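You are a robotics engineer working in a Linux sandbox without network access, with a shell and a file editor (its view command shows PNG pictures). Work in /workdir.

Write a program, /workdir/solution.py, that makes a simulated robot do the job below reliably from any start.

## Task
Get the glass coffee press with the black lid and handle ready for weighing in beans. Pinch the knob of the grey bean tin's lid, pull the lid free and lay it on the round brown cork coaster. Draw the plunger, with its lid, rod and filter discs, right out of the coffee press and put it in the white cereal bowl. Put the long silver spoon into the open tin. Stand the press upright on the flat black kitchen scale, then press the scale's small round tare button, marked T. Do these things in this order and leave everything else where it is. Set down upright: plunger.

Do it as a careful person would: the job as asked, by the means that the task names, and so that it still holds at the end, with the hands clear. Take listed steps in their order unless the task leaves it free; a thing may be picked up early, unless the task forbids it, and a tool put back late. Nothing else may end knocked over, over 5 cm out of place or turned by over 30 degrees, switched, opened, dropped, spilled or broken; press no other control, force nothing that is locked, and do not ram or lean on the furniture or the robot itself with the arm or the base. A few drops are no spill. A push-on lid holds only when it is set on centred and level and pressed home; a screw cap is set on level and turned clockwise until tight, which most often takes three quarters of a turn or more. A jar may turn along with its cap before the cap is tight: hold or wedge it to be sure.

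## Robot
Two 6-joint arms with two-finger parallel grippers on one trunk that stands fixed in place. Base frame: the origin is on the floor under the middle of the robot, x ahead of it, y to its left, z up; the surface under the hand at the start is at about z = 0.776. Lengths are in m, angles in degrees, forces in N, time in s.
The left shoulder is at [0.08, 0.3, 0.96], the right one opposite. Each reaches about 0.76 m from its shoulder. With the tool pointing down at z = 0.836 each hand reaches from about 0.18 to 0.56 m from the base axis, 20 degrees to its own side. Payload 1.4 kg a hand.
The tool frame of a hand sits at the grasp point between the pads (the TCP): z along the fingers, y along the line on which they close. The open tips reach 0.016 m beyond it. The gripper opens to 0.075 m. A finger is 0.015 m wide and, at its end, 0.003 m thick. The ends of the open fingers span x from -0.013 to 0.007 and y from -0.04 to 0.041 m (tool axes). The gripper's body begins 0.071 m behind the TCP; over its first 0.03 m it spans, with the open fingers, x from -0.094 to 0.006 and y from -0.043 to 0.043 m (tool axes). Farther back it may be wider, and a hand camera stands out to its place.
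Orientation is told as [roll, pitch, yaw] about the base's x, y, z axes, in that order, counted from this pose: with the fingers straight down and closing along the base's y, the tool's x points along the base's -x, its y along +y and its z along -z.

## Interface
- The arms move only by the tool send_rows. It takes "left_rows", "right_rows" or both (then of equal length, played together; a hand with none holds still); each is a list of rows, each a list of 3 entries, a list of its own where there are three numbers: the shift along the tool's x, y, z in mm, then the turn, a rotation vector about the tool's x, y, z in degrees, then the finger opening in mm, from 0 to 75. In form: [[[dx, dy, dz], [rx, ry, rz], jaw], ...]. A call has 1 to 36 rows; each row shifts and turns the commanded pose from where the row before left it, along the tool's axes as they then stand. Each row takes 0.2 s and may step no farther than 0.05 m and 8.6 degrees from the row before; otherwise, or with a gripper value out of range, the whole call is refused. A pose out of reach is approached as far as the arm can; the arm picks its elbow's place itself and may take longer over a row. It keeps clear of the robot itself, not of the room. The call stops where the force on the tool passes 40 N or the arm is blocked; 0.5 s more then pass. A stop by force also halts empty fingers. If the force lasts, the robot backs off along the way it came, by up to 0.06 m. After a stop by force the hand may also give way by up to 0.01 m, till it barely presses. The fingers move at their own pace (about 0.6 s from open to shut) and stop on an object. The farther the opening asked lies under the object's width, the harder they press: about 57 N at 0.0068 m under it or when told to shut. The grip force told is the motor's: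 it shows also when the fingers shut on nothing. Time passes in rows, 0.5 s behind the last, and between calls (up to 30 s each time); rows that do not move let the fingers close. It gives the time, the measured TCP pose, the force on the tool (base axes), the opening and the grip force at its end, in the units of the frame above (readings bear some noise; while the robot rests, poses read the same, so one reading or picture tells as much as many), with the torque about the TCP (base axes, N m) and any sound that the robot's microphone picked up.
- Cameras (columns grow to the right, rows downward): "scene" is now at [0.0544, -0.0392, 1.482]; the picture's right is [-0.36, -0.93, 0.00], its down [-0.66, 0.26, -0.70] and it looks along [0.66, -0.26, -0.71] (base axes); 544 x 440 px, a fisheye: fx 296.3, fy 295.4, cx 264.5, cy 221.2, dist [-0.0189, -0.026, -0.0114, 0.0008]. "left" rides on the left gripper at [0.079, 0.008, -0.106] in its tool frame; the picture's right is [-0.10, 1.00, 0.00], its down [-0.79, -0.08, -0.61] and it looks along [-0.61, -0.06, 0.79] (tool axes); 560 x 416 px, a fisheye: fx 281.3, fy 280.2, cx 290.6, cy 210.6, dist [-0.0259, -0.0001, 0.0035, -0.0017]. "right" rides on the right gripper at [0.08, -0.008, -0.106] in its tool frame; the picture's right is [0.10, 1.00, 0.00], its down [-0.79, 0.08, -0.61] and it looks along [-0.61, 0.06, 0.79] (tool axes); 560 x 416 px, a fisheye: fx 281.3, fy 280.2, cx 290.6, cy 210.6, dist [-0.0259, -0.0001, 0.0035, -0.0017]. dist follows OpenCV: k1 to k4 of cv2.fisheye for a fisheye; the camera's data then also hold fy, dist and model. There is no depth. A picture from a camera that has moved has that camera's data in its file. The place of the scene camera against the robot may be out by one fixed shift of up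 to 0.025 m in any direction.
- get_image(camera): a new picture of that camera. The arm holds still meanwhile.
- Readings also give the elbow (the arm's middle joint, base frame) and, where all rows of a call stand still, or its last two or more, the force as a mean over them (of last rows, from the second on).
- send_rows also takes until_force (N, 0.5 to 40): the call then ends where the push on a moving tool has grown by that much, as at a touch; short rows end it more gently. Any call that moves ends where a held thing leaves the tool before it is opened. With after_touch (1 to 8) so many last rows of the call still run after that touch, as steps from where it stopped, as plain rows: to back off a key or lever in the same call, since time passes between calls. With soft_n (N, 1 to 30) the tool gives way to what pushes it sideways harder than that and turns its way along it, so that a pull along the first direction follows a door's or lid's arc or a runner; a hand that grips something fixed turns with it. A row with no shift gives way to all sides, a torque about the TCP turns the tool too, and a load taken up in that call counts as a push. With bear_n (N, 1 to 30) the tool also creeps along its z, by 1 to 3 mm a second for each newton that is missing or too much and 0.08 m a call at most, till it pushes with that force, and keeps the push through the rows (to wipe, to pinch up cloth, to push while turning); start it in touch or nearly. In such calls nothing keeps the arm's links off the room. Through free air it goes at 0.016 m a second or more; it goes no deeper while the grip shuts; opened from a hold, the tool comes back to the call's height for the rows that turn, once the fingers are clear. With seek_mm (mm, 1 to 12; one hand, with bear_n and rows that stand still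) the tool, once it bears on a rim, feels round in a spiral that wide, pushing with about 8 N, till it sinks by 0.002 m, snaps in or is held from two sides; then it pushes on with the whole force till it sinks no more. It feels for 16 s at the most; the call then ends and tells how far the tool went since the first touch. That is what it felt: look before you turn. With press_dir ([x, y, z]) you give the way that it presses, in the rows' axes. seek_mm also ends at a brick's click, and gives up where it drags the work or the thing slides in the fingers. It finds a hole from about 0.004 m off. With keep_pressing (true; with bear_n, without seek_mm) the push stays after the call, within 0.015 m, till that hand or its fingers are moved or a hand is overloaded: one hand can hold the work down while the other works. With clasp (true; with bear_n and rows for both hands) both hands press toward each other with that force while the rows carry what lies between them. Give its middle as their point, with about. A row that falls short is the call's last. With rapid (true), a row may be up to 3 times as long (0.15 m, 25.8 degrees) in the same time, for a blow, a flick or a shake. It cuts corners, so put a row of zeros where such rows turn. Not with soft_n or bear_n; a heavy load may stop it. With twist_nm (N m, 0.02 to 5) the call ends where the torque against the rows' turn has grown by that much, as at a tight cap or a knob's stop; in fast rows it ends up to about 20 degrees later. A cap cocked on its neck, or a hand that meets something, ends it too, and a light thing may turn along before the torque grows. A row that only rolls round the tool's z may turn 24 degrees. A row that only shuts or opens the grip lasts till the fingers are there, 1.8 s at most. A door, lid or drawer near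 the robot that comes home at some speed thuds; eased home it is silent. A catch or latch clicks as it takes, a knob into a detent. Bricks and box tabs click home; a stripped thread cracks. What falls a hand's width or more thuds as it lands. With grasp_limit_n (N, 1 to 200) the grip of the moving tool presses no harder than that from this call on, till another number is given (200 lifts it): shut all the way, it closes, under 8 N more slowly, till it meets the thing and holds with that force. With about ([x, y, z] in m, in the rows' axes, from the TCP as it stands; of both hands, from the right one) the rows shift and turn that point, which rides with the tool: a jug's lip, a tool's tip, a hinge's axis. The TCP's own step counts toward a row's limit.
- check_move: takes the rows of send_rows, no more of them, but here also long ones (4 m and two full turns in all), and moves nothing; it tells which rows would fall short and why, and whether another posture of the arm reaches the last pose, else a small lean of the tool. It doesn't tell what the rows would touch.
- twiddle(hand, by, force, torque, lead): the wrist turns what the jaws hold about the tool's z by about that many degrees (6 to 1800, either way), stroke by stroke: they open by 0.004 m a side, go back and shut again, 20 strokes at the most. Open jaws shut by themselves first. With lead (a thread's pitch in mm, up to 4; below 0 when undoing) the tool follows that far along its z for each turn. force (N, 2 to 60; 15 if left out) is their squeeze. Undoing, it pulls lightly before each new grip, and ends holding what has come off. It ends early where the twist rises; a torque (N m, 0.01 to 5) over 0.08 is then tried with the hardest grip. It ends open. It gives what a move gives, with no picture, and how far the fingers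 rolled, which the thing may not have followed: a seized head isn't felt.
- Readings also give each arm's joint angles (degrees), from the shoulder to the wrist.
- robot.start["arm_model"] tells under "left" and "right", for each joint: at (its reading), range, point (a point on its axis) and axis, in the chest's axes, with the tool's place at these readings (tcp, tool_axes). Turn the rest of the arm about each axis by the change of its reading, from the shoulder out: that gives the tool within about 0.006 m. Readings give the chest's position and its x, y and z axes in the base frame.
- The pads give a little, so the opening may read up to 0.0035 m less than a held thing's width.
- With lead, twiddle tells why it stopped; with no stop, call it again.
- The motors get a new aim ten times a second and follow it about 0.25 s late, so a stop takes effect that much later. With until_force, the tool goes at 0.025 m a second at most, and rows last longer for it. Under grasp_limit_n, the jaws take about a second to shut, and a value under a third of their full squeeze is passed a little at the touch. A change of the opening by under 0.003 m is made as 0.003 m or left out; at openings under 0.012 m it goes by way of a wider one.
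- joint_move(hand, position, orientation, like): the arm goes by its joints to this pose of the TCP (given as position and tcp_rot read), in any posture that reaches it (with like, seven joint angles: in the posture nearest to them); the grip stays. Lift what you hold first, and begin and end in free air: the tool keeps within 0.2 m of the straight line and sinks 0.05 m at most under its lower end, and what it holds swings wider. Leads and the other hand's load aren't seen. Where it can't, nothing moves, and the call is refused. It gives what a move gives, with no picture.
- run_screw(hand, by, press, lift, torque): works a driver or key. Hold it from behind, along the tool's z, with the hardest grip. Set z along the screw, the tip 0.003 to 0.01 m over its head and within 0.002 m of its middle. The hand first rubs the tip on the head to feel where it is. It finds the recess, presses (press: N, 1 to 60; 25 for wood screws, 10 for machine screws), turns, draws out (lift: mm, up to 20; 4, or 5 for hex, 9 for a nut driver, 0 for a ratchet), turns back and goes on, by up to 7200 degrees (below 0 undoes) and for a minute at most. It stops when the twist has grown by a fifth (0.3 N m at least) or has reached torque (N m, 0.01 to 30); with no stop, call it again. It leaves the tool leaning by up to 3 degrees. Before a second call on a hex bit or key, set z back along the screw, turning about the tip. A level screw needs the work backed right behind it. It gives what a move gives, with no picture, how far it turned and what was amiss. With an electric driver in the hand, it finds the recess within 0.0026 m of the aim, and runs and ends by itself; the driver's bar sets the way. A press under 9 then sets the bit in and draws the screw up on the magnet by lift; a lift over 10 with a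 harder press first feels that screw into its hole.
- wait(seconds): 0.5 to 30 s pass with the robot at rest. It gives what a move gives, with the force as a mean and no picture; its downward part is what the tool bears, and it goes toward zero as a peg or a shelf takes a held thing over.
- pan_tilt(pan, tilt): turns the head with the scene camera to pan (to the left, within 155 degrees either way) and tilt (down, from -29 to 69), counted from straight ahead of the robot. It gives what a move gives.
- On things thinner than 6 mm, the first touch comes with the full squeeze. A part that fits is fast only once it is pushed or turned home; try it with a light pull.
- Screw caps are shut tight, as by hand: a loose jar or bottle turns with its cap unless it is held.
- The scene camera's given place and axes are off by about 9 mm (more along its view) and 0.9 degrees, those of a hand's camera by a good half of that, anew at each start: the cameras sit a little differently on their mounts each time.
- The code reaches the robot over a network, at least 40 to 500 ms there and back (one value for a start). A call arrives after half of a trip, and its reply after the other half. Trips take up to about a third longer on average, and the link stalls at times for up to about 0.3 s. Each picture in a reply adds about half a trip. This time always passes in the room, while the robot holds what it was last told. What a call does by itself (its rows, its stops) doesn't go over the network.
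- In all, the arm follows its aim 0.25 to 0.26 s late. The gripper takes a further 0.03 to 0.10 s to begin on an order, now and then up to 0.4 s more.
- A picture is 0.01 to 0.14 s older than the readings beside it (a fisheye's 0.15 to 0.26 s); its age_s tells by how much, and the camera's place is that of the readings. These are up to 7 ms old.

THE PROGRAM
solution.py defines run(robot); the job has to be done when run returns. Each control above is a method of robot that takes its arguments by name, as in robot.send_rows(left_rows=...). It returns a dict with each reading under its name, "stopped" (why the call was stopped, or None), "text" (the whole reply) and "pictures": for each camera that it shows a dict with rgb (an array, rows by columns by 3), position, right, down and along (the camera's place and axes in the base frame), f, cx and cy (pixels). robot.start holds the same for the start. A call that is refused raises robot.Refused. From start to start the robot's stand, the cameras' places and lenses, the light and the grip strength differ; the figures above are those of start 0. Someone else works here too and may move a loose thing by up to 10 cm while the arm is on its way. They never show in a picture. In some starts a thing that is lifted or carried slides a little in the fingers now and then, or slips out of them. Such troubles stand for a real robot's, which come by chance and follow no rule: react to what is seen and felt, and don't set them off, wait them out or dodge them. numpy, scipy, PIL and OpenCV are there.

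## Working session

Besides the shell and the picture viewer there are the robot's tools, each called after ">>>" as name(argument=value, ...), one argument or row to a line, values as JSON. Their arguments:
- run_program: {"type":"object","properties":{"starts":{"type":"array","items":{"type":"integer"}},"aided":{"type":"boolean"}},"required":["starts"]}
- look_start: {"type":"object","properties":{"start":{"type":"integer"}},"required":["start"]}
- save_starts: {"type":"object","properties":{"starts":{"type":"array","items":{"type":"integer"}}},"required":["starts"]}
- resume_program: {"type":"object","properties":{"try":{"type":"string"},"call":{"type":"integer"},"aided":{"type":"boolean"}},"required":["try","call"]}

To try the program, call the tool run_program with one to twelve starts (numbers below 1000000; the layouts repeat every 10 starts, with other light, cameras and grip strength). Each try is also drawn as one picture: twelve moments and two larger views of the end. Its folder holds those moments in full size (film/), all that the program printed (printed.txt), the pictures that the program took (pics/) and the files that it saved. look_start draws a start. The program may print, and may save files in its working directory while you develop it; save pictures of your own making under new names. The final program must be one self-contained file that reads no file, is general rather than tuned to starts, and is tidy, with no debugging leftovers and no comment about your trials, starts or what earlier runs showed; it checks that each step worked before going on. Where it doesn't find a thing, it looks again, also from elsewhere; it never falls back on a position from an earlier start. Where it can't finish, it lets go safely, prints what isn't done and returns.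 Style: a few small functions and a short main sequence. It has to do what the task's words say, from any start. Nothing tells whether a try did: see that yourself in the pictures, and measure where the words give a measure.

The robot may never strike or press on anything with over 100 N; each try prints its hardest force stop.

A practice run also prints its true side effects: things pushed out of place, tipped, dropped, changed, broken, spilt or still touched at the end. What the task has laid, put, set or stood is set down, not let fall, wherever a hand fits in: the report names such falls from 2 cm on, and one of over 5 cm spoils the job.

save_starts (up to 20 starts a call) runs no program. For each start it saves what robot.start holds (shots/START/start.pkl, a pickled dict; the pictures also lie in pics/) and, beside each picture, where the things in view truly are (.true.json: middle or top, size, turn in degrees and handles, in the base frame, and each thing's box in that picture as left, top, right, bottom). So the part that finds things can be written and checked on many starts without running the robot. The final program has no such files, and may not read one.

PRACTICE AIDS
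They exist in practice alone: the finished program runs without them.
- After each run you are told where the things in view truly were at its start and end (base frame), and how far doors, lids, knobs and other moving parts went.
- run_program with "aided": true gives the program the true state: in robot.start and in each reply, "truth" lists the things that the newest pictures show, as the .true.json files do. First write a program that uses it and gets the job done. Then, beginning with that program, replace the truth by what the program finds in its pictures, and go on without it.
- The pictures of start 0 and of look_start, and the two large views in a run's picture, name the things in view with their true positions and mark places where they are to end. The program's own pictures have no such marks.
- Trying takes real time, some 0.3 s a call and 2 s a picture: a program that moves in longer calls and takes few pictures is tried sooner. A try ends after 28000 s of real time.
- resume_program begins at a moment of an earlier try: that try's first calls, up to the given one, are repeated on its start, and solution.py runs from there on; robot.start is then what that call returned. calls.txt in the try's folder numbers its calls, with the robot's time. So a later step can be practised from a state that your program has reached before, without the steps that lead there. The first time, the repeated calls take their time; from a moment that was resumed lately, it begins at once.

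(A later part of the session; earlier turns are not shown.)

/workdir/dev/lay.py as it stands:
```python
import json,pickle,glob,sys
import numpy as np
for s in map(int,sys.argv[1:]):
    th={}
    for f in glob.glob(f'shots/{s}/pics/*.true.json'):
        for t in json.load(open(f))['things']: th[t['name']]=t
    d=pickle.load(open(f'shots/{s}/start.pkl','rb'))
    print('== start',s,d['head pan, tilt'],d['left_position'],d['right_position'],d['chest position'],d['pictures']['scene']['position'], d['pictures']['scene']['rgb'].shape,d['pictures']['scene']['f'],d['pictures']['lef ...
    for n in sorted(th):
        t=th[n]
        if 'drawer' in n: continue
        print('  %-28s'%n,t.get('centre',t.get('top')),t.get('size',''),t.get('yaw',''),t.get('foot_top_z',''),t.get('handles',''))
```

View /workdir/tmp/m0.png

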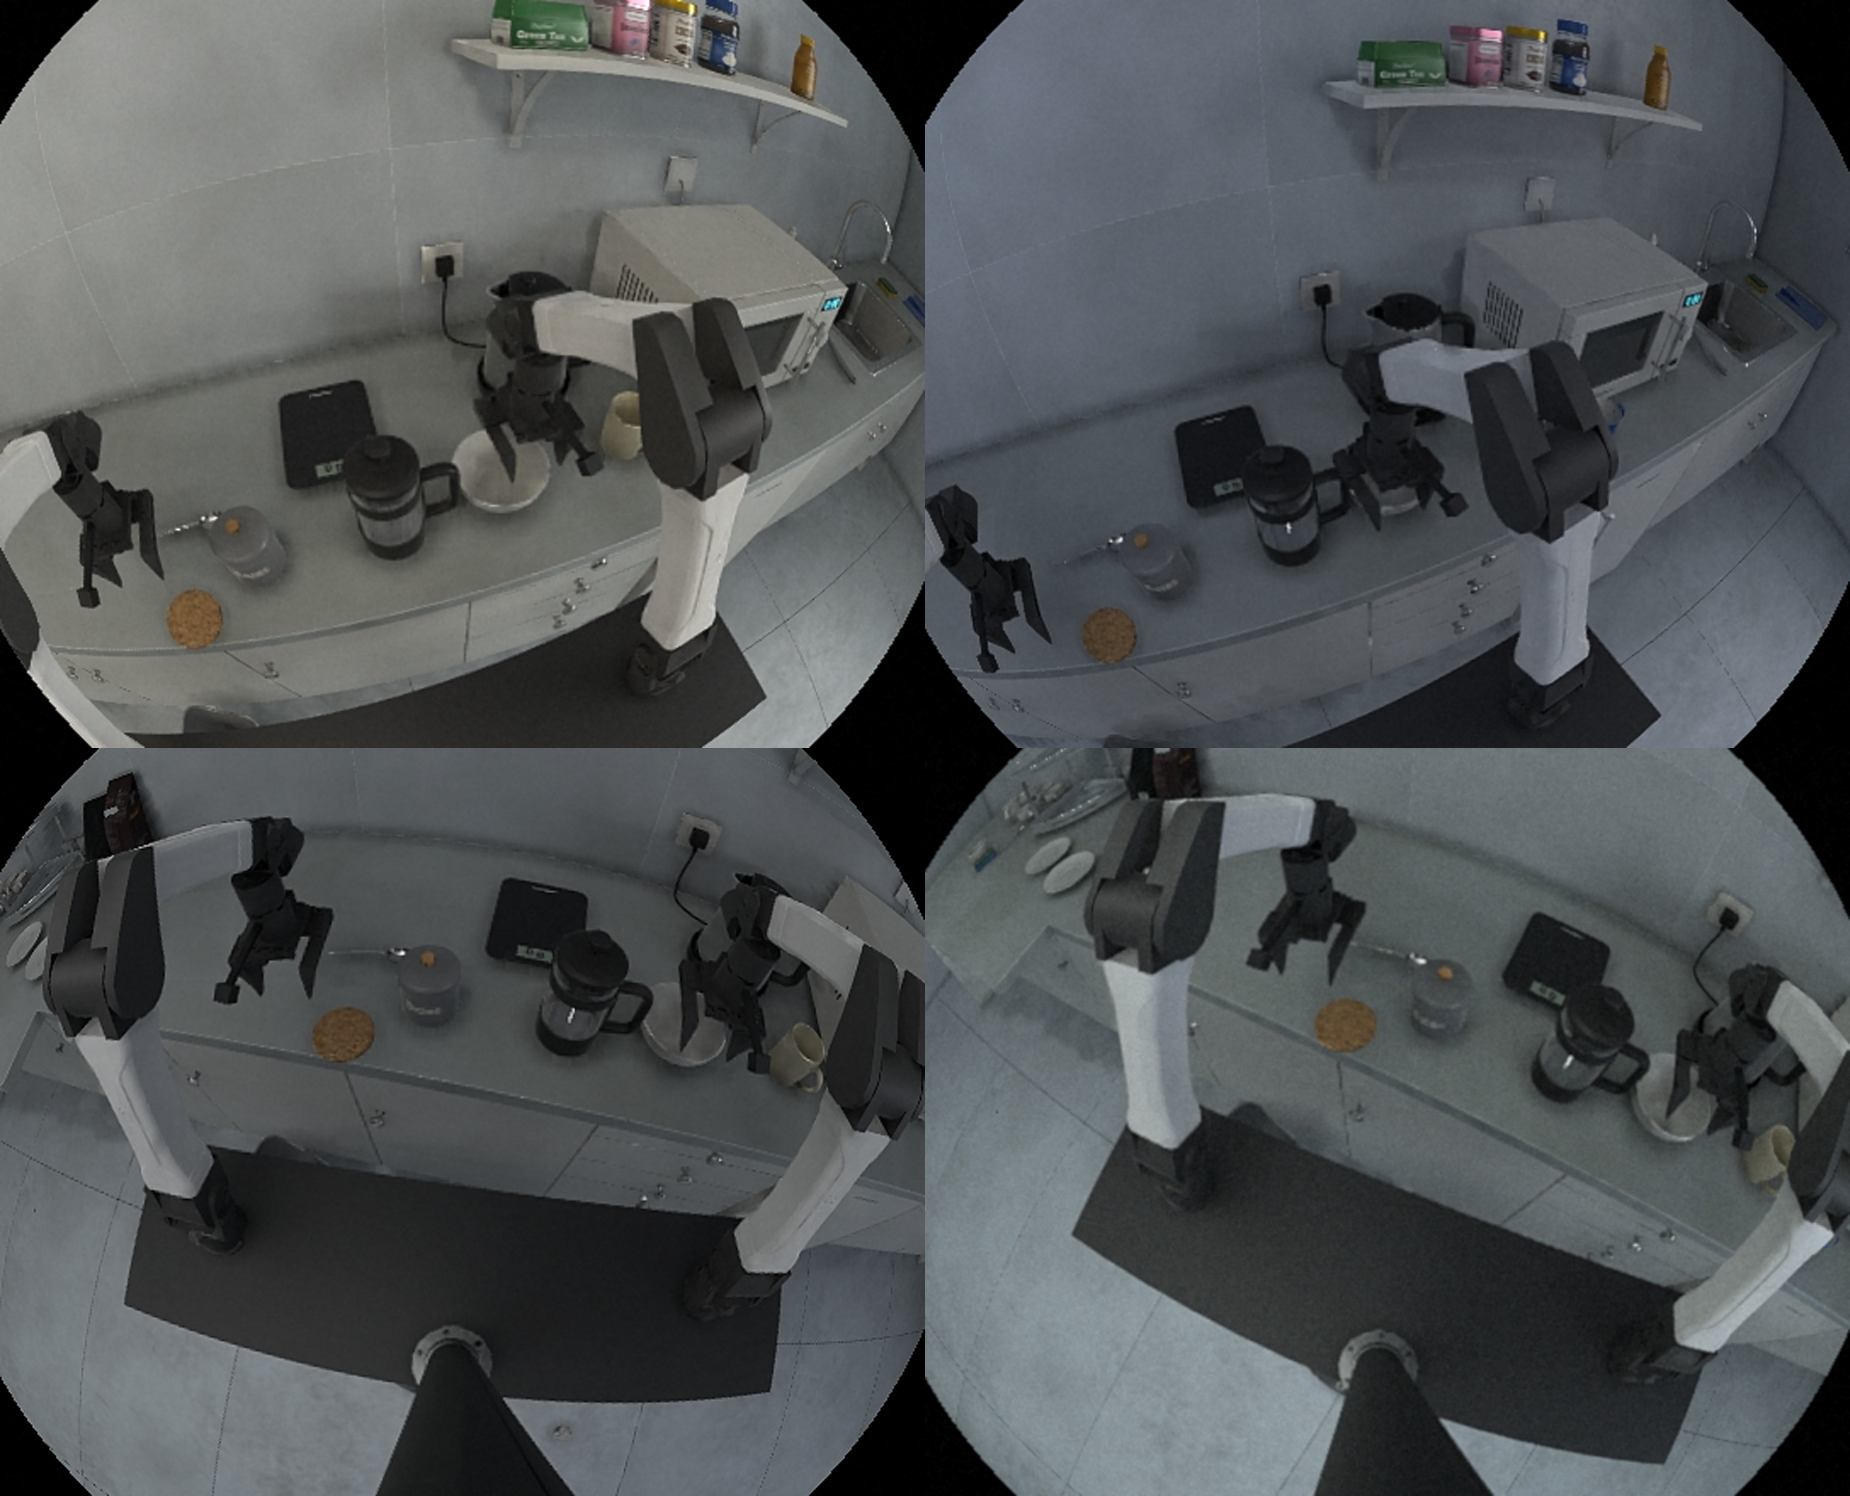

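View /workdir/tmp/m1.png

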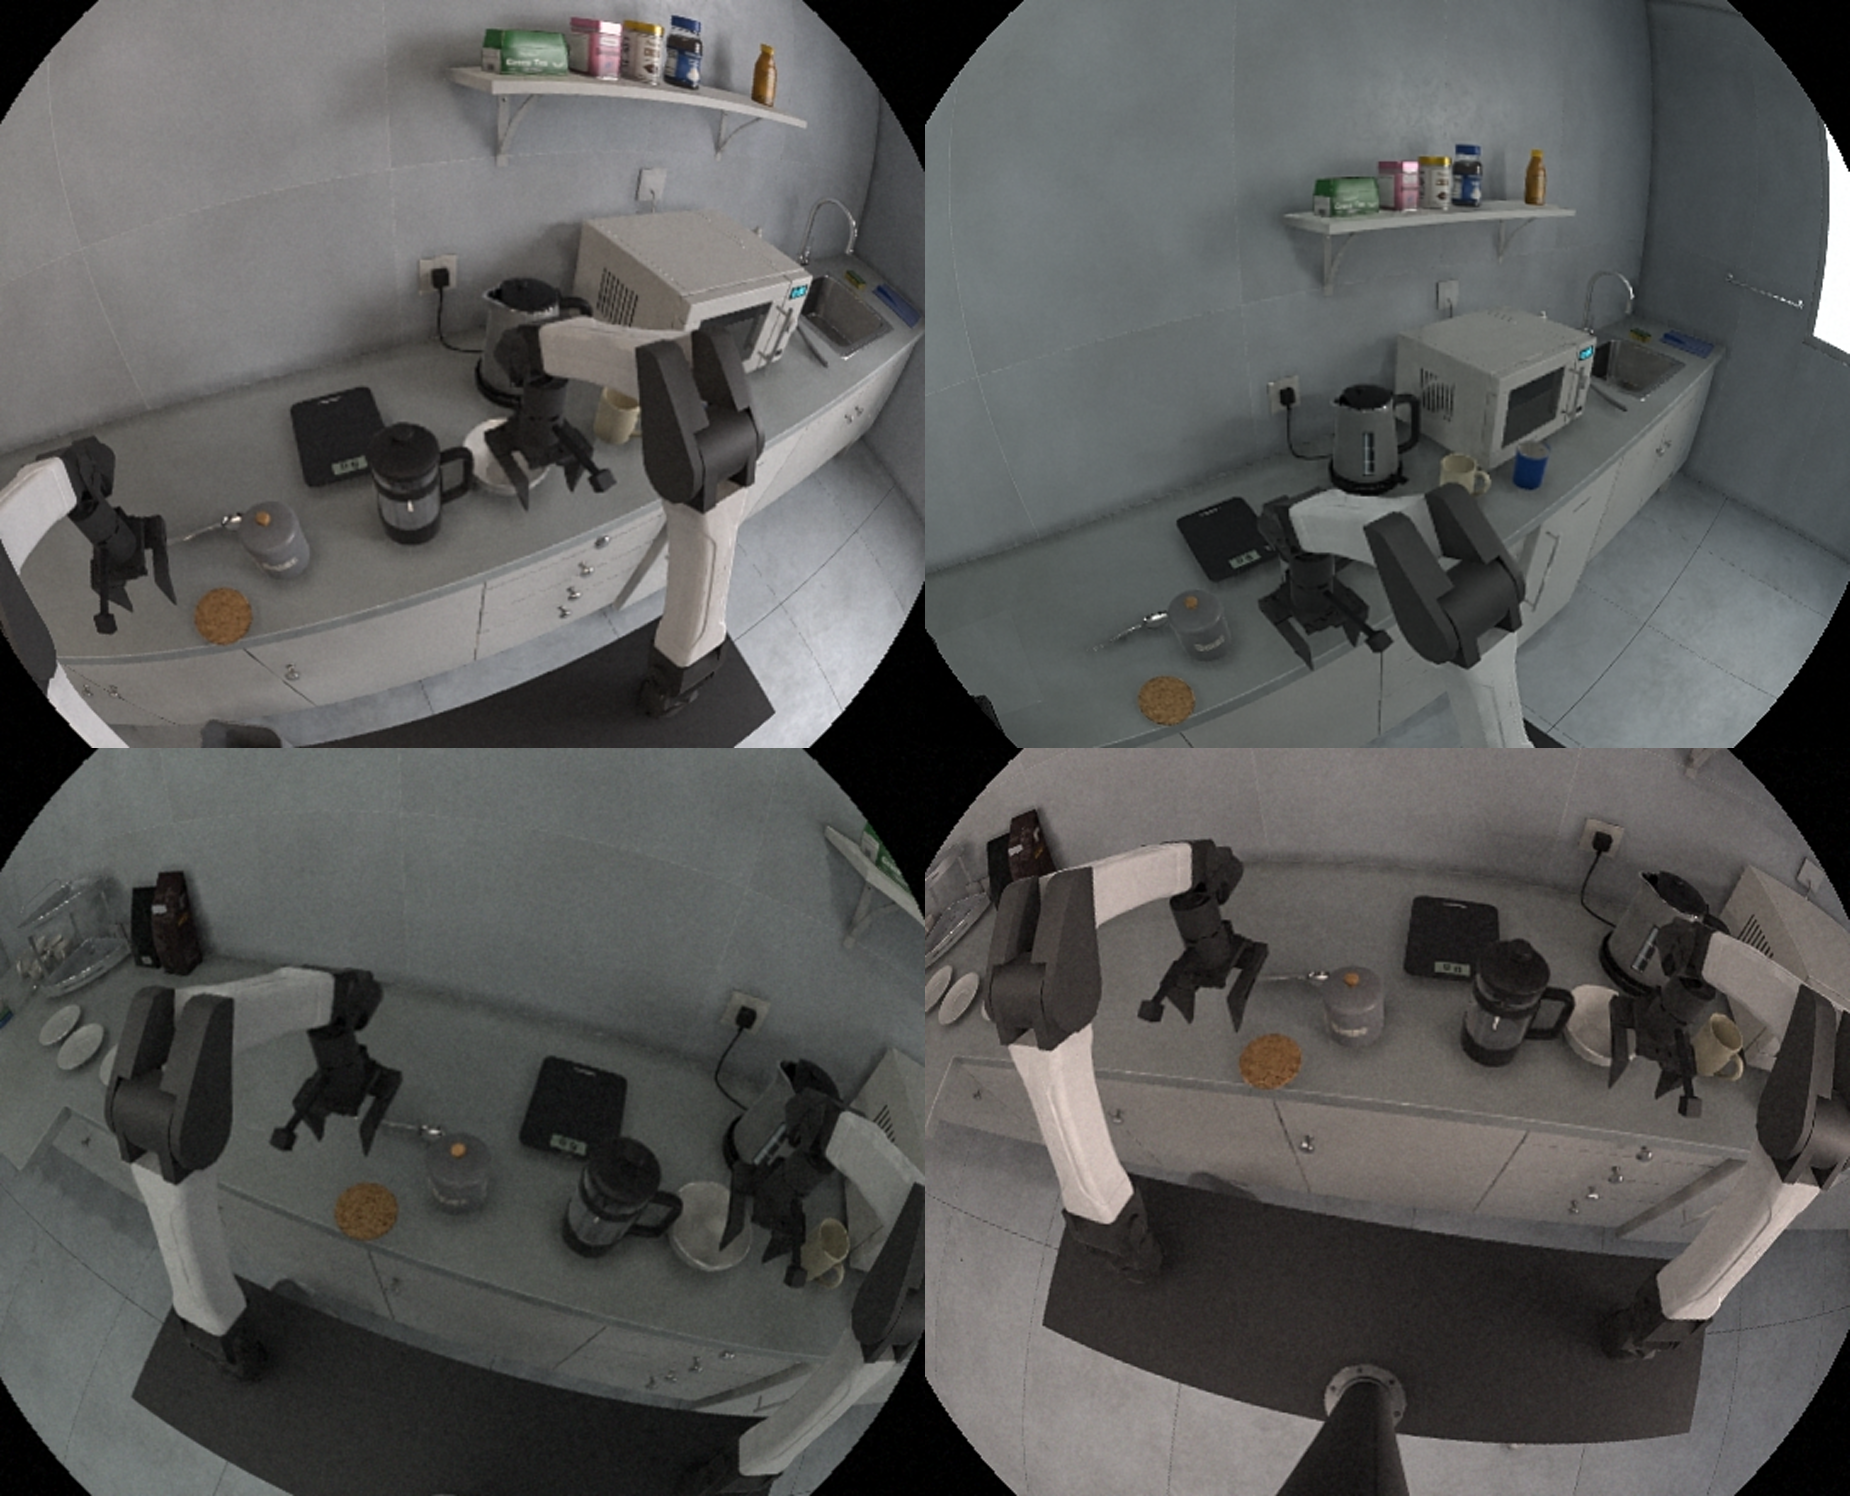

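View /workdir/tmp/m2.png

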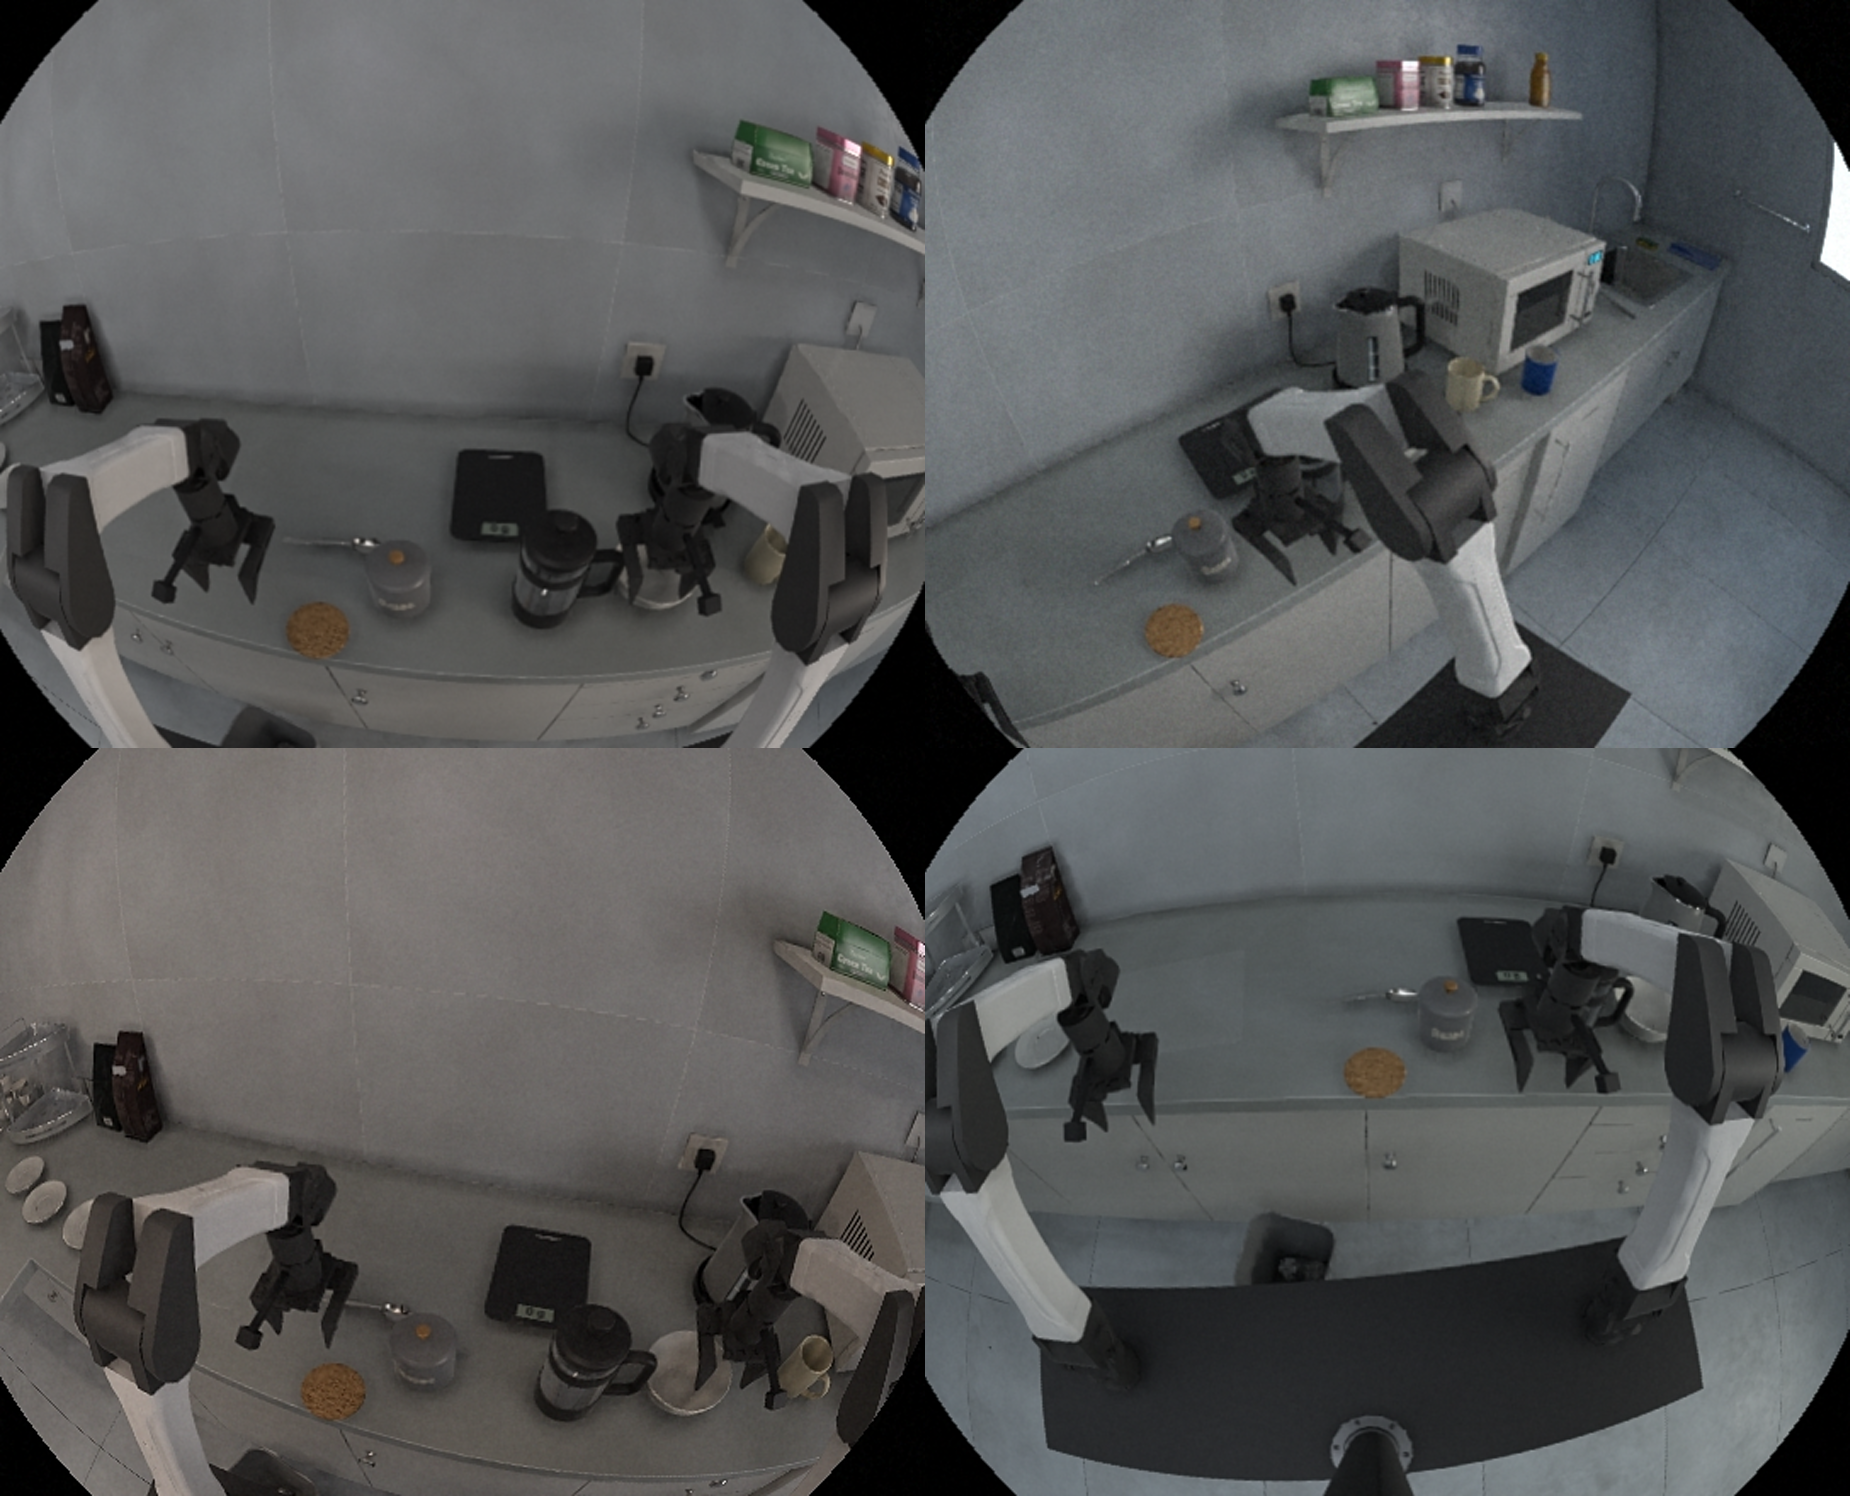

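>>> save_starts(
  starts=[20,21,22,23,24,25,26,27,28,29,30,31,32,33,34,35,36,37,38,39],
)

```text
shots/20: start.pkl, pics/000_scene.true.json, pics/000_right.true.json, pics/000_left.true.json
shots/21: start.pkl, pics/000_scene.true.json, pics/000_right.true.json, pics/000_left.true.json
shots/22: start.pkl, pics/000_scene.true.json, pics/000_right.true.json, pics/000_left.true.json
shots/23: start.pkl, pics/000_scene.true.json, pics/000_right.true.json, pics/000_left.true.json
shots/24: start.pkl, pics/000_scene.true.json, pics/000_right.true.json, pics/000_left.true.json
shots/25: start.pkl, pics/000_scene.true.json, pics/000_right.true.json, pics/000_left.true.json
shots/26: start.pkl, pics/000_scene.true.json, pics/000_right.true.json, pics/000_left.true.json
shots/27: start.pkl, pics/000_scene.true.json, pics/000_right.true.json, pics/000_left.true.json
shots/28: start.pkl, pics/000_scene.true.json, pics/000_right.true.json, pics/000_left.true.json
shots/29: start.pkl, pics/000_scene.true.json, pics/000_right.true.json, pics/000_left.true.json
shots/30: start.pkl, pics/000_scene.true.json, pics/000_right.true.json, pics/000_left.true.json
shots/31: start.pkl, pics/000_scene.true.json, pics/000_right.true.json, pics/000_left.true.json
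shots/32: start.pkl, pics/000_scene.true.json, pics/000_right.true.json, pics/000_left.true.json
shots/33: start.pkl, pics/000_scene.true.json, pics/000_right.true.json, pics/000_left.true.json
shots/34: start.pkl, pics/000_scene.true.json, pics/000_right.true.json, pics/000_left.true.json
shots/35: start.pkl, pics/000_scene.true.json, pics/000_right.true.json, pics/000_left.true.json
shots/36: start.pkl, pics/000_scene.true.json, pics/000_right.true.json, pics/000_left.true.json
shots/37: start.pkl, pics/000_scene.true.json, pics/000_right.true.json, pics/000_left.true.json
shots/38: start.pkl, pics/000_scene.true.json, pics/000_right.true.json, pics/000_left.true.json
shots/39: start.pkl, pics/000_scene.true.json, pics/000_right.true.json, pics/000_left.true.json
```

>>> save_starts(
  starts=[40,41,42,43,44,45,46,47,48,49,50,51,52,53,54,55,56,57,58,59],
)

```text
shots/40: start.pkl, pics/000_scene.true.json, pics/000_right.true.json, pics/000_left.true.json
shots/41: start.pkl, pics/000_scene.true.json, pics/000_right.true.json, pics/000_left.true.json
shots/42: start.pkl, pics/000_scene.true.json, pics/000_right.true.json, pics/000_left.true.json
shots/43: start.pkl, pics/000_scene.true.json, pics/000_right.true.json, pics/000_left.true.json
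shots/44: start.pkl, pics/000_scene.true.json, pics/000_right.true.json, pics/000_left.true.json
shots/45: start.pkl, pics/000_scene.true.json, pics/000_right.true.json, pics/000_left.true.json
shots/46: start.pkl, pics/000_scene.true.json, pics/000_right.true.json, pics/000_left.true.json
shots/47: start.pkl, pics/000_scene.true.json, pics/000_right.true.json, pics/000_left.true.json
shots/48: start.pkl, pics/000_scene.true.json, pics/000_right.true.json, pics/000_left.true.json
shots/49: start.pkl, pics/000_scene.true.json, pics/000_right.true.json, pics/000_left.true.json
shots/50: start.pkl, pics/000_scene.true.json, pics/000_right.true.json, pics/000_left.true.json
shots/51: start.pkl, pics/000_scene.true.json, pics/000_right.true.json, pics/000_left.true.json
shots/52: start.pkl, pics/000_scene.true.json, pics/000_right.true.json, pics/000_left.true.json
shots/53: start.pkl, pics/000_scene.true.json, pics/000_right.true.json, pics/000_left.true.json
shots/54: start.pkl, pics/000_scene.true.json, pics/000_right.true.json, pics/000_left.true.json
shots/55: start.pkl, pics/000_scene.true.json, pics/000_right.true.json, pics/000_left.true.json
shots/56: start.pkl, pics/000_scene.true.json, pics/000_right.true.json, pics/000_left.true.json
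shots/57: start.pkl, pics/000_scene.true.json, pics/000_right.true.json, pics/000_left.true.json
shots/58: start.pkl, pics/000_scene.true.json, pics/000_right.true.json, pics/000_left.true.json
shots/59: start.pkl, pics/000_scene.true.json, pics/000_right.true.json, pics/000_left.true.json
```

```bash
cd /workdir; cat > dev/lay2.py <<'E'
import json,pickle,glob,sys
import numpy as np
for s in sorted(int(p.split('/')[1]) for p in glob.glob('shots/*')):
    th={}
    for f in glob.glob(f'shots/{s}/pics/*.true.json'):
        for t in json.load(open(f))['things']: th[t['name']]=t
    d=pickle.load(open(f'shots/{s}/start.pkl','rb'))
    t=th['bean tin']; a=np.radians(t['yaw']+90); R=np.array([[np.cos(a),np.sin(a)],[-np.sin(a),np.cos(a)]])
    o=''
    for n in ['coaster','spoon','plunger','cereal bowl','kitchen scale pan','mug']:
        if n in th:
            c=np.array(th[n].get('centre',th[n].get('top')))[:2]-t['centre'][:2]
            o+=' %s %s %d'%(n[:3],np.round(R@c*1000).astype(int),th[n]['yaw']-t['yaw'])
    print(s,t['centre'][:2],t['foot_top_z'][0],t['yaw'],o,d['pictures']['scene']['f'],d['pictures']['left']['f'])
E
python3 dev/lay2.py
```

```text
0 [0.44, 0.135] 0.776 -94.0  coa [-86 119] 0 spo [ 80 130] 0 plu [  -1 -221] 0 cer [  29 -401] 0 kit [ 238 -151] 0 mug [  29 -651] -60 296.3 281.3
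1 [0.505, 0.067] 0.779 -95.0  coa [-85 119] 0 spo [ 80 129] 0 plu [   1 -221] 0 cer [  31 -401] 0 kit [ 239 -150] 0 mug [  32 -651] -60 296.3 281.3
2 [0.474, 0.108] 0.77 -94.0  coa [-84 120] 0 spo [ 81 130] 0 plu [  -2 -220] 0 cer [  28 -400] 0 kit [ 237 -151] 0 mug [  26 -650] -60 296.3 281.3
3 [0.472, 0.111] 0.769 -96.0  coa [-86 120] 0 spo [ 79 131] 0 plu [   2 -220] 0 cer [  33 -400] 0 kit [ 239 -149] 0 mug [  34 -650] -60 296.3 281.3
4 [0.493, 0.105] 0.774 -90.0  coa [-85 120] 0 spo [ 80 131] 0 plu [   1 -220] 0 cer [  32 -400] 0 kit [ 239 -149] 0 mug [  33 -650] -60 296.3 281.3
5 [0.591, -0.162] 0.782 -91.0  coa [-85 121] 0 spo [ 81 129] 0 plu [  -1 -220] 0 cer [  28 -401] 0 kit [ 237 -151] 0 296.3 281.3
6 [0.435, 0.138] 0.769 -91.0  coa [-85 121] 0 spo [ 81 130] 0 plu [  -1 -220] 0 cer [  28 -400] 0 kit [ 237 -151] 0 mug [ -34 -838] 0 296.3 281.3
7 [0.494, 0.117] 0.771 -88.0  coa [-85 120] 0 spo [ 81 130] 0 plu [   0 -220] 0 cer [  30 -400] 0 kit [ 238 -150] 0 mug [ -30 -838] 0 296.3 281.3
8 [0.48, 0.066] 0.768 -95.0  coa [-86 119] 0 spo [ 79 130] 0 plu [   1 -221] 0 cer [  33 -400] 0 kit [ 239 -149] 0 mug [  35 -650] -60 296.3 281.3
9 [0.569, -0.204] 0.782 -97.0  coa [-85 120] 0 spo [ 80 131] 0 plu [   1 -220] 0 cer [  31 -400] 0 kit [ 239 -149] 0 296.3 281.3
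10 [0.44, 0.135] 0.777 -94.0  coa [-86 119] 0 spo [ 80 130] 0 plu [  -1 -221] 0 cer [  29 -401] 0 kit [ 238 -151] 0 mug [  29 -651] -60 296.3 281.3
11 [0.584, -0.191] 0.781 -95.0  coa [-86 120] 0 spo [ 80 130] 0 plu [   0 -220] 0 cer [  31 -400] 0 kit [ 238 -150] 0 296.3 281.3
12 [0.252, 0.597] 0.783 -4.0  coa [-84 120] 0 spo [ 81 129] 0 plu [  -2 -220] 0 cer [  28 -400] 0 kit [ 237 -152] 0 296.3 281.3
13 [0.472, 0.111] 0.764 -96.0  coa [-86 120] 0 spo [ 79 131] 0 plu [   2 -220] 0 cer [  33 -400] 0 kit [ 239 -149] 0 mug [  34 -650] -60 296.3 281.3
14 [0.493, 0.105] 0.773 -90.0  coa [-85 120] 0 spo [ 80 131] 0 plu [   1 -220] 0 cer [  32 -400] 0 kit [ 239 -149] 0 mug [  33 -650] -60 296.3 281.3
15 [0.446, 0.091] 0.767 -91.0  coa [-84 121] 0 spo [ 81 129] 0 plu [  -1 -220] 0 cer [  28 -400] 0 kit [ 238 -151] 0 mug [  27 -650] -60 296.3 281.3
16 [0.435, 0.138] 0.77 -91.0  coa [-85 121] 0 spo [ 81 130] 0 plu [  -1 -220] 0 cer [  28 -400] 0 kit [ 237 -151] 0 mug [ -34 -838] 0 296.3 281.3
17 [0.494, 0.117] 0.779 -88.0  coa [-85 120] 0 spo [ 81 130] 0 plu [   0 -220] 0 cer [  30 -400] 0 kit [ 238 -150] 0 mug [ -30 -838] 0 296.3 281.3
18 [0.48, 0.066] 0.779 -95.0  coa [-86 119] 0 spo [ 79 130] 0 plu [   1 -221] 0 cer [  33 -400] 0 kit [ 239 -149] 0 mug [  35 -650] -60 296.3 281.3
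19 [0.456, 0.112] 0.771 -97.0  coa [-85 120] 0 spo [ 80 130] 0 plu [   1 -221] 0 cer [  31 -400] 0 kit [ 238 -150] 0 mug [  31 -650] -60 296.3 281.3
20 [0.44, 0.135] 0.764 -94.0  coa [-86 119] 0 spo [ 80 130] 0 plu [  -1 -221] 0 cer [  29 -401] 0 kit [ 238 -151] 0 mug [ -31 -838] 0 296.3 281.3
21 [0.505, 0.067] 0.764 -95.0  coa [-85 119] 0 spo [ 80 129] 0 plu [   1 -221] 0 cer [  31 -401] 0 kit [ 239 -150] 0 mug [  32 -651] -60 296.3 281.3
22 [0.474, 0.108] 0.774 -94.0  coa [-84 120] 0 spo [ 81 130] 0 plu [  -2 -220] 0 cer [  28 -400] 0 kit [ 237 -151] 0 mug [  26 -650] -60 296.3 281.3
23 [0.472, 0.111] 0.769 -96.0  coa [-86 120] 0 spo [ 79 131] 0 plu [   2 -220] 0 cer [  33 -400] 0 kit [ 239 -149] 0 mug [  34 -650] -60 296.3 281.3
24 [0.493, 0.105] 0.765 -90.0  coa [-85 120] 0 spo [ 80 131] 0 plu [   1 -220] 0 cer [  32 -400] 0 kit [ 239 -149] 0 mug [  33 -650] -60 296.3 281.3
25 [0.446, 0.091] 0.771 -91.0  coa [-84 121] 0 spo [ 81 129] 0 plu [  -1 -220] 0 cer [  28 -400] 0 kit [ 238 -151] 0 mug [  27 -650] -60 296.3 281.3
26 [0.435, 0.138] 0.765 -91.0  coa [-85 121] 0 spo [ 81 130] 0 plu [  -1 -220] 0 cer [  28 -400] 0 kit [ 237 -151] 0 mug [ -34 -838] 0 296.3 281.3
27 [0.539, -0.299] 0.782 -133.0  spo [ 80 130] 0 plu [  -1 -219] 0 cer [  29 -399] 0 kit [ 238 -150] 0 mug [ -30 -837] 0 296.3 281.3
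28 [0.48, 0.066] 0.78 -95.0  coa [-86 119] 0 spo [ 79 130] 0 plu [   1 -221] 0 cer [  33 -400] 0 kit [ 239 -149] 0 mug [  35 -650] -60 296.3 281.3
29 [0.456, 0.112] 0.774 -97.0  coa [-85 120] 0 spo [ 80 130] 0 plu [   1 -221] 0 cer [  31 -400] 0 kit [ 238 -150] 0 mug [  31 -650] -60 296.3 281.3
30 [0.44, 0.135] 0.774 -94.0  coa [-86 119] 0 spo [ 80 130] 0 plu [  -1 -221] 0 cer [  29 -401] 0 kit [ 238 -151] 0 mug [  29 -651] -60 296.3 281.3
31 [0.505, 0.067] 0.778 -95.0  coa [-85 119] 0 spo [ 80 129] 0 plu [   1 -221] 0 cer [  31 -401] 0 kit [ 239 -150] 0 mug [  32 -651] -60 296.3 281.3
32 [0.474, 0.108] 0.763 -94.0  coa [-84 120] 0 spo [ 81 130] 0 plu [  -2 -220] 0 cer [  28 -400] 0 kit [ 237 -151] 0 mug [  26 -650] -60 296.3 281.3
33 [0.472, 0.111] 0.778 -96.0  coa [-86 120] 0 spo [ 79 131] 0 plu [   2 -220] 0 cer [  33 -400] 0 kit [ 239 -149] 0 mug [  34 -650] -60 296.3 281.3
34 [0.594, -0.144] 0.782 -90.0  coa [-85 119] 0 spo [ 80 130] 0 plu [   1 -220] 0 cer [  32 -400] 0 kit [ 239 -150] 0 296.3 281.3
35 [0.446, 0.091] 0.771 -91.0  coa [-84 121] 0 spo [ 81 129] 0 plu [  -1 -220] 0 cer [  28 -400] 0 kit [ 238 -151] 0 mug [  27 -650] -60 296.3 281.3
36 [0.435, 0.138] 0.766 -91.0  coa [-85 121] 0 spo [ 81 130] 0 plu [  -1 -220] 0 cer [  28 -400] 0 kit [ 237 -151] 0 mug [ -34 -838] 0 296.3 281.3
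37 [0.494, 0.117] 0.765 -88.0  coa [-85 120] 0 spo [ 81 130] 0 plu [   0 -220] 0 cer [  30 -400] 0 kit [ 238 -150] 0 mug [ -30 -838] 0 296.3 281.3
38 [0.48, 0.066] 0.781 -95.0  coa [-86 119] 0 spo [ 79 130] 0 plu [   1 -221] 0 cer [  33 -400] 0 kit [ 239 -149] 0 mug [  35 -650] -60 296.3 281.3
39 [0.456, 0.112] 0.774 -97.0  coa [-85 120] 0 spo [ 80 130] 0 plu [   1 -221] 0 cer [  31 -400] 0 kit [ 238 -150] 0 mug [  31 -650] -60 296.3 281.3
40 [0.44, 0.135] 0.763 -94.0  coa [-86 119] 0 spo [ 80 130] 0 plu [  -1 -221] 0 cer [  29 -401] 0 kit [ 238 -151] 0 mug [ -31 -838] 0 296.3 281.3
41 [0.505, 0.067] 0.772 -95.0  coa [-85 119] 0 spo [ 80 129] 0 plu [   1 -221] 0 cer [  31 -401] 0 kit [ 239 -150] 0 mug [  32 -651] -60 296.3 281.3
42 [0.474, 0.108] 0.764 -94.0  coa [-84 120] 0 spo [ 81 130] 0 plu [  -2 -220] 0 cer [  28 -400] 0 kit [ 237 -151] 0 mug [  26 -650] -60 296.3 281.3
43 [0.472, 0.111] 0.771 -96.0  coa [-86 120] 0 spo [ 79 131] 0 plu [   2 -220] 0 cer [  33 -400] 0 kit [ 239 -149] 0 mug [  34 -650] -60 296.3 281.3
44 [0.493, 0.105] 0.777 -90.0  coa [-85 120] 0 spo [ 80 131] 0 plu [   1 -220] 0 cer [  32 -400] 0 kit [ 239 -149] 0 mug [  33 -650] -60 296.3 281.3
45 [0.591, -0.162] 0.781 -91.0  coa [-85 121] 0 spo [ 81 129] 0 plu [  -1 -220] 0 cer [  28 -401] 0 kit [ 237 -151] 0 296.3 281.3
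46 [0.435, 0.138] 0.78 -91.0  coa [-85 121] 0 spo [ 81 130] 0 plu [  -1 -220] 0 cer [  28 -400] 0 kit [ 237 -151] 0 mug [  26 -650] -60 296.3 281.3
47 [0.494, 0.117] 0.778 -88.0  coa [-85 120] 0 spo [ 81 130] 0 plu [   0 -220] 0 cer [  30 -400] 0 kit [ 238 -150] 0 mug [ -30 -838] 0 296.3 281.3
48 [0.48, 0.066] 0.777 -95.0  coa [-86 119] 0 spo [ 79 130] 0 plu [   1 -221] 0 cer [  33 -400] 0 kit [ 239 -149] 0 mug [  35 -650] -60 296.3 281.3
49 [0.456, 0.112] 0.775 -97.0  coa [-85 120] 0 spo [ 80 130] 0 plu [   1 -221] 0 cer [  31 -400] 0 kit [ 238 -150] 0 mug [  31 -650] -60 296.3 281.3
50 [0.44, 0.135] 0.766 -94.0  coa [-86 119] 0 spo [ 80 130] 0 plu [  -1 -221] 0 cer [  29 -401] 0 kit [ 238 -151] 0 mug [ -31 -838] 0 296.3 281.3
51 [0.505, 0.067] 0.771 -95.0  coa [-85 119] 0 spo [ 80 129] 0 plu [   1 -221] 0 cer [  31 -401] 0 kit [ 239 -150] 0 mug [  32 -651] -60 296.3 281.3
52 [0.474, 0.108] 0.764 -94.0  coa [-84 120] 0 spo [ 81 130] 0 plu [  -2 -220] 0 cer [  28 -400] 0 kit [ 237 -151] 0 mug [  26 -650] -60 296.3 281.3
53 [0.472, 0.111] 0.779 -96.0  coa [-86 120] 0 spo [ 79 131] 0 plu [   2 -220] 0 cer [  33 -400] 0 kit [ 239 -149] 0 mug [  34 -650] -60 296.3 281.3
54 [0.594, -0.144] 0.783 -90.0  coa [-85 119] 0 spo [ 80 130] 0 plu [   1 -220] 0 cer [  32 -400] 0 kit [ 239 -150] 0 296.3 281.3
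55 [0.446, 0.091] 0.779 -91.0  coa [-84 121] 0 spo [ 81 129] 0 plu [  -1 -220] 0 cer [  28 -400] 0 kit [ 238 -151] 0 mug [  27 -650] -60 296.3 281.3
56 [0.435, 0.138] 0.767 -91.0  coa [-85 121] 0 spo [ 81 130] 0 plu [  -1 -220] 0 cer [  28 -400] 0 kit [ 237 -151] 0 mug [ -34 -838] 0 296.3 281.3
57 [0.494, 0.117] 0.776 -88.0  coa [-85 120] 0 spo [ 81 130] 0 plu [   0 -220] 0 cer [  30 -400] 0 kit [ 238 -150] 0 mug [ -30 -838] 0 296.3 281.3
58 [0.48, 0.066] 0.779 -95.0  coa [-86 119] 0 spo [ 79 130] 0 plu [   1 -221] 0 cer [  33 -400] 0 kit [ 239 -149] 0 mug [  35 -650] -60 296.3 281.3
59 [0.456, 0.112] 0.771 -97.0  coa [-85 120] 0 spo [ 80 130] 0 plu [   1 -221] 0 cer [  31 -400] 0 kit [ 238 -150] 0 mug [  31 -650] -60 296.3 281.3
```

```bash
cd /workdir; python3 dev/lay.py 12 27; python3 -c "
import cv2,numpy as np
rows=[]
for s in (12,27):
  rows.append(np.hstack([cv2.resize(cv2.imread(f'shots/{s}/pics/000_{c}.png'),(560,440)) for c in ('left','scene','right')]))
cv2.imwrite(f'tmp/m0.png',np.vstack(rows))
"
```

```text
== start 12 [43.9, 59.3] [0.1868, 0.6229, 0.8932] [0.3966, -0.3003, 0.8844] [-0.0002, -0.0, 0.9598] [0.0166 0.0601 1.4579] (440, 544, 3) 296.3 (416, 560, 3) 281.3
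  bean tin                     [0.252, 0.597, 0.828] [0.091, 0.091, 0.09] -4.0 [0.783, 0.873] 
  cereal bowl                  [0.653, 0.597, 0.817] [0.15, 0.148, 0.068] -4.0 [0.783, 0.851] 
  coaster                      [0.126, 0.522, 0.786] [0.1, 0.1, 0.006] -4.0 [0.783, 0.789] 
  coffee press                 [0.498, 0.578, 0.869] [0.154, 0.096, 0.173] -4.0 [0.783, 0.956] [[0.568, 0.573, 0.878]]
  kitchen scale                [0.418, 0.805, 0.792] [0.17, 0.22, 0.018] -4.0 [0.783, 0.801] 
  kitchen scale pan            [0.42, 0.823, 0.801] [0.146, 0.14] -4.0  
  kitchen scale tare button    [0.467, 0.715, 0.802]    [[0.467, 0.715, 0.803]]
  lid                          [0.252, 0.597, 0.881] [0.096, 0.096, 0.044] -4.0 [0.859, 0.903] [[0.252, 0.597, 0.898]]
  plunger                      [0.471, 0.58, 0.906] [0.098, 0.098, 0.202] -4.0 [0.805, 1.007] [[0.471, 0.58, 0.999]]
  spoon                        [0.129, 0.687, 0.792] [0.189, 0.039, 0.018] -4.0 [0.783, 0.8] [[0.102, 0.689, 0.791]]
== start 27 [-24.5, 51.9] [0.3975, 0.3002, 0.8848] [0.1909, -0.6276, 0.8894] [-0.0001, -0.0001, 0.96] [ 0.0436 -0.0409  1.4698] (440, 544, 3) 296.3 (416, 560, 3) 281.3
  bean tin                     [0.539, -0.299, 0.827] [0.091, 0.091, 0.09] -133.0 [0.782, 0.872] 
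  cereal bowl                  [0.288, -0.611, 0.816] [0.15, 0.148, 0.068] -133.0 [0.782, 0.85] 
  coffee press                 [0.371, -0.479, 0.868] [0.154, 0.096, 0.173] -133.0 [0.782, 0.955] [[0.323, -0.53, 0.877]]
  kettle                       [0.327, -0.87, 0.896] [0.219, 0.156, 0.196] -153.0 [0.798, 0.993] [[0.244, -0.913, 0.911]]
  kettle base                  [0.355, -0.856, 0.793] [0.179, 0.179, 0.023] -153.0 [0.782, 0.805] 
  kettle lid                   [0.353, -0.858, 0.996]    [[0.367, -0.85, 1.02]]
  kettle switch                [0.262, -0.795, 0.82]    [[0.258, -0.793, 0.824]]
  kitchen scale                [0.598, -0.558, 0.791] [0.17, 0.22, 0.018] -133.0 [0.782, 0.8] 
  kitchen scale pan            [0.611, -0.571, 0.8] [0.146, 0.14] -133.0  
  kitchen scale tare button    [0.497, -0.54, 0.801]    [[0.497, -0.54, 0.802]]
  mug                          [-0.054, -0.891, 0.829] [0.116, 0.078, 0.095] -133.0 [0.782, 0.877] [[-0.091, -0.93, 0.837]]
  plunger                      [0.389, -0.459, 0.905] [0.098, 0.098, 0.202] -133.0 [0.804, 1.006] [[0.389, -0.459, 0.998]]
  spoon                        [0.686, -0.258, 0.791] [0.189, 0.039, 0.018] -133.0 [0.782, 0.799] [[0.704, -0.239, 0.79]]
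```

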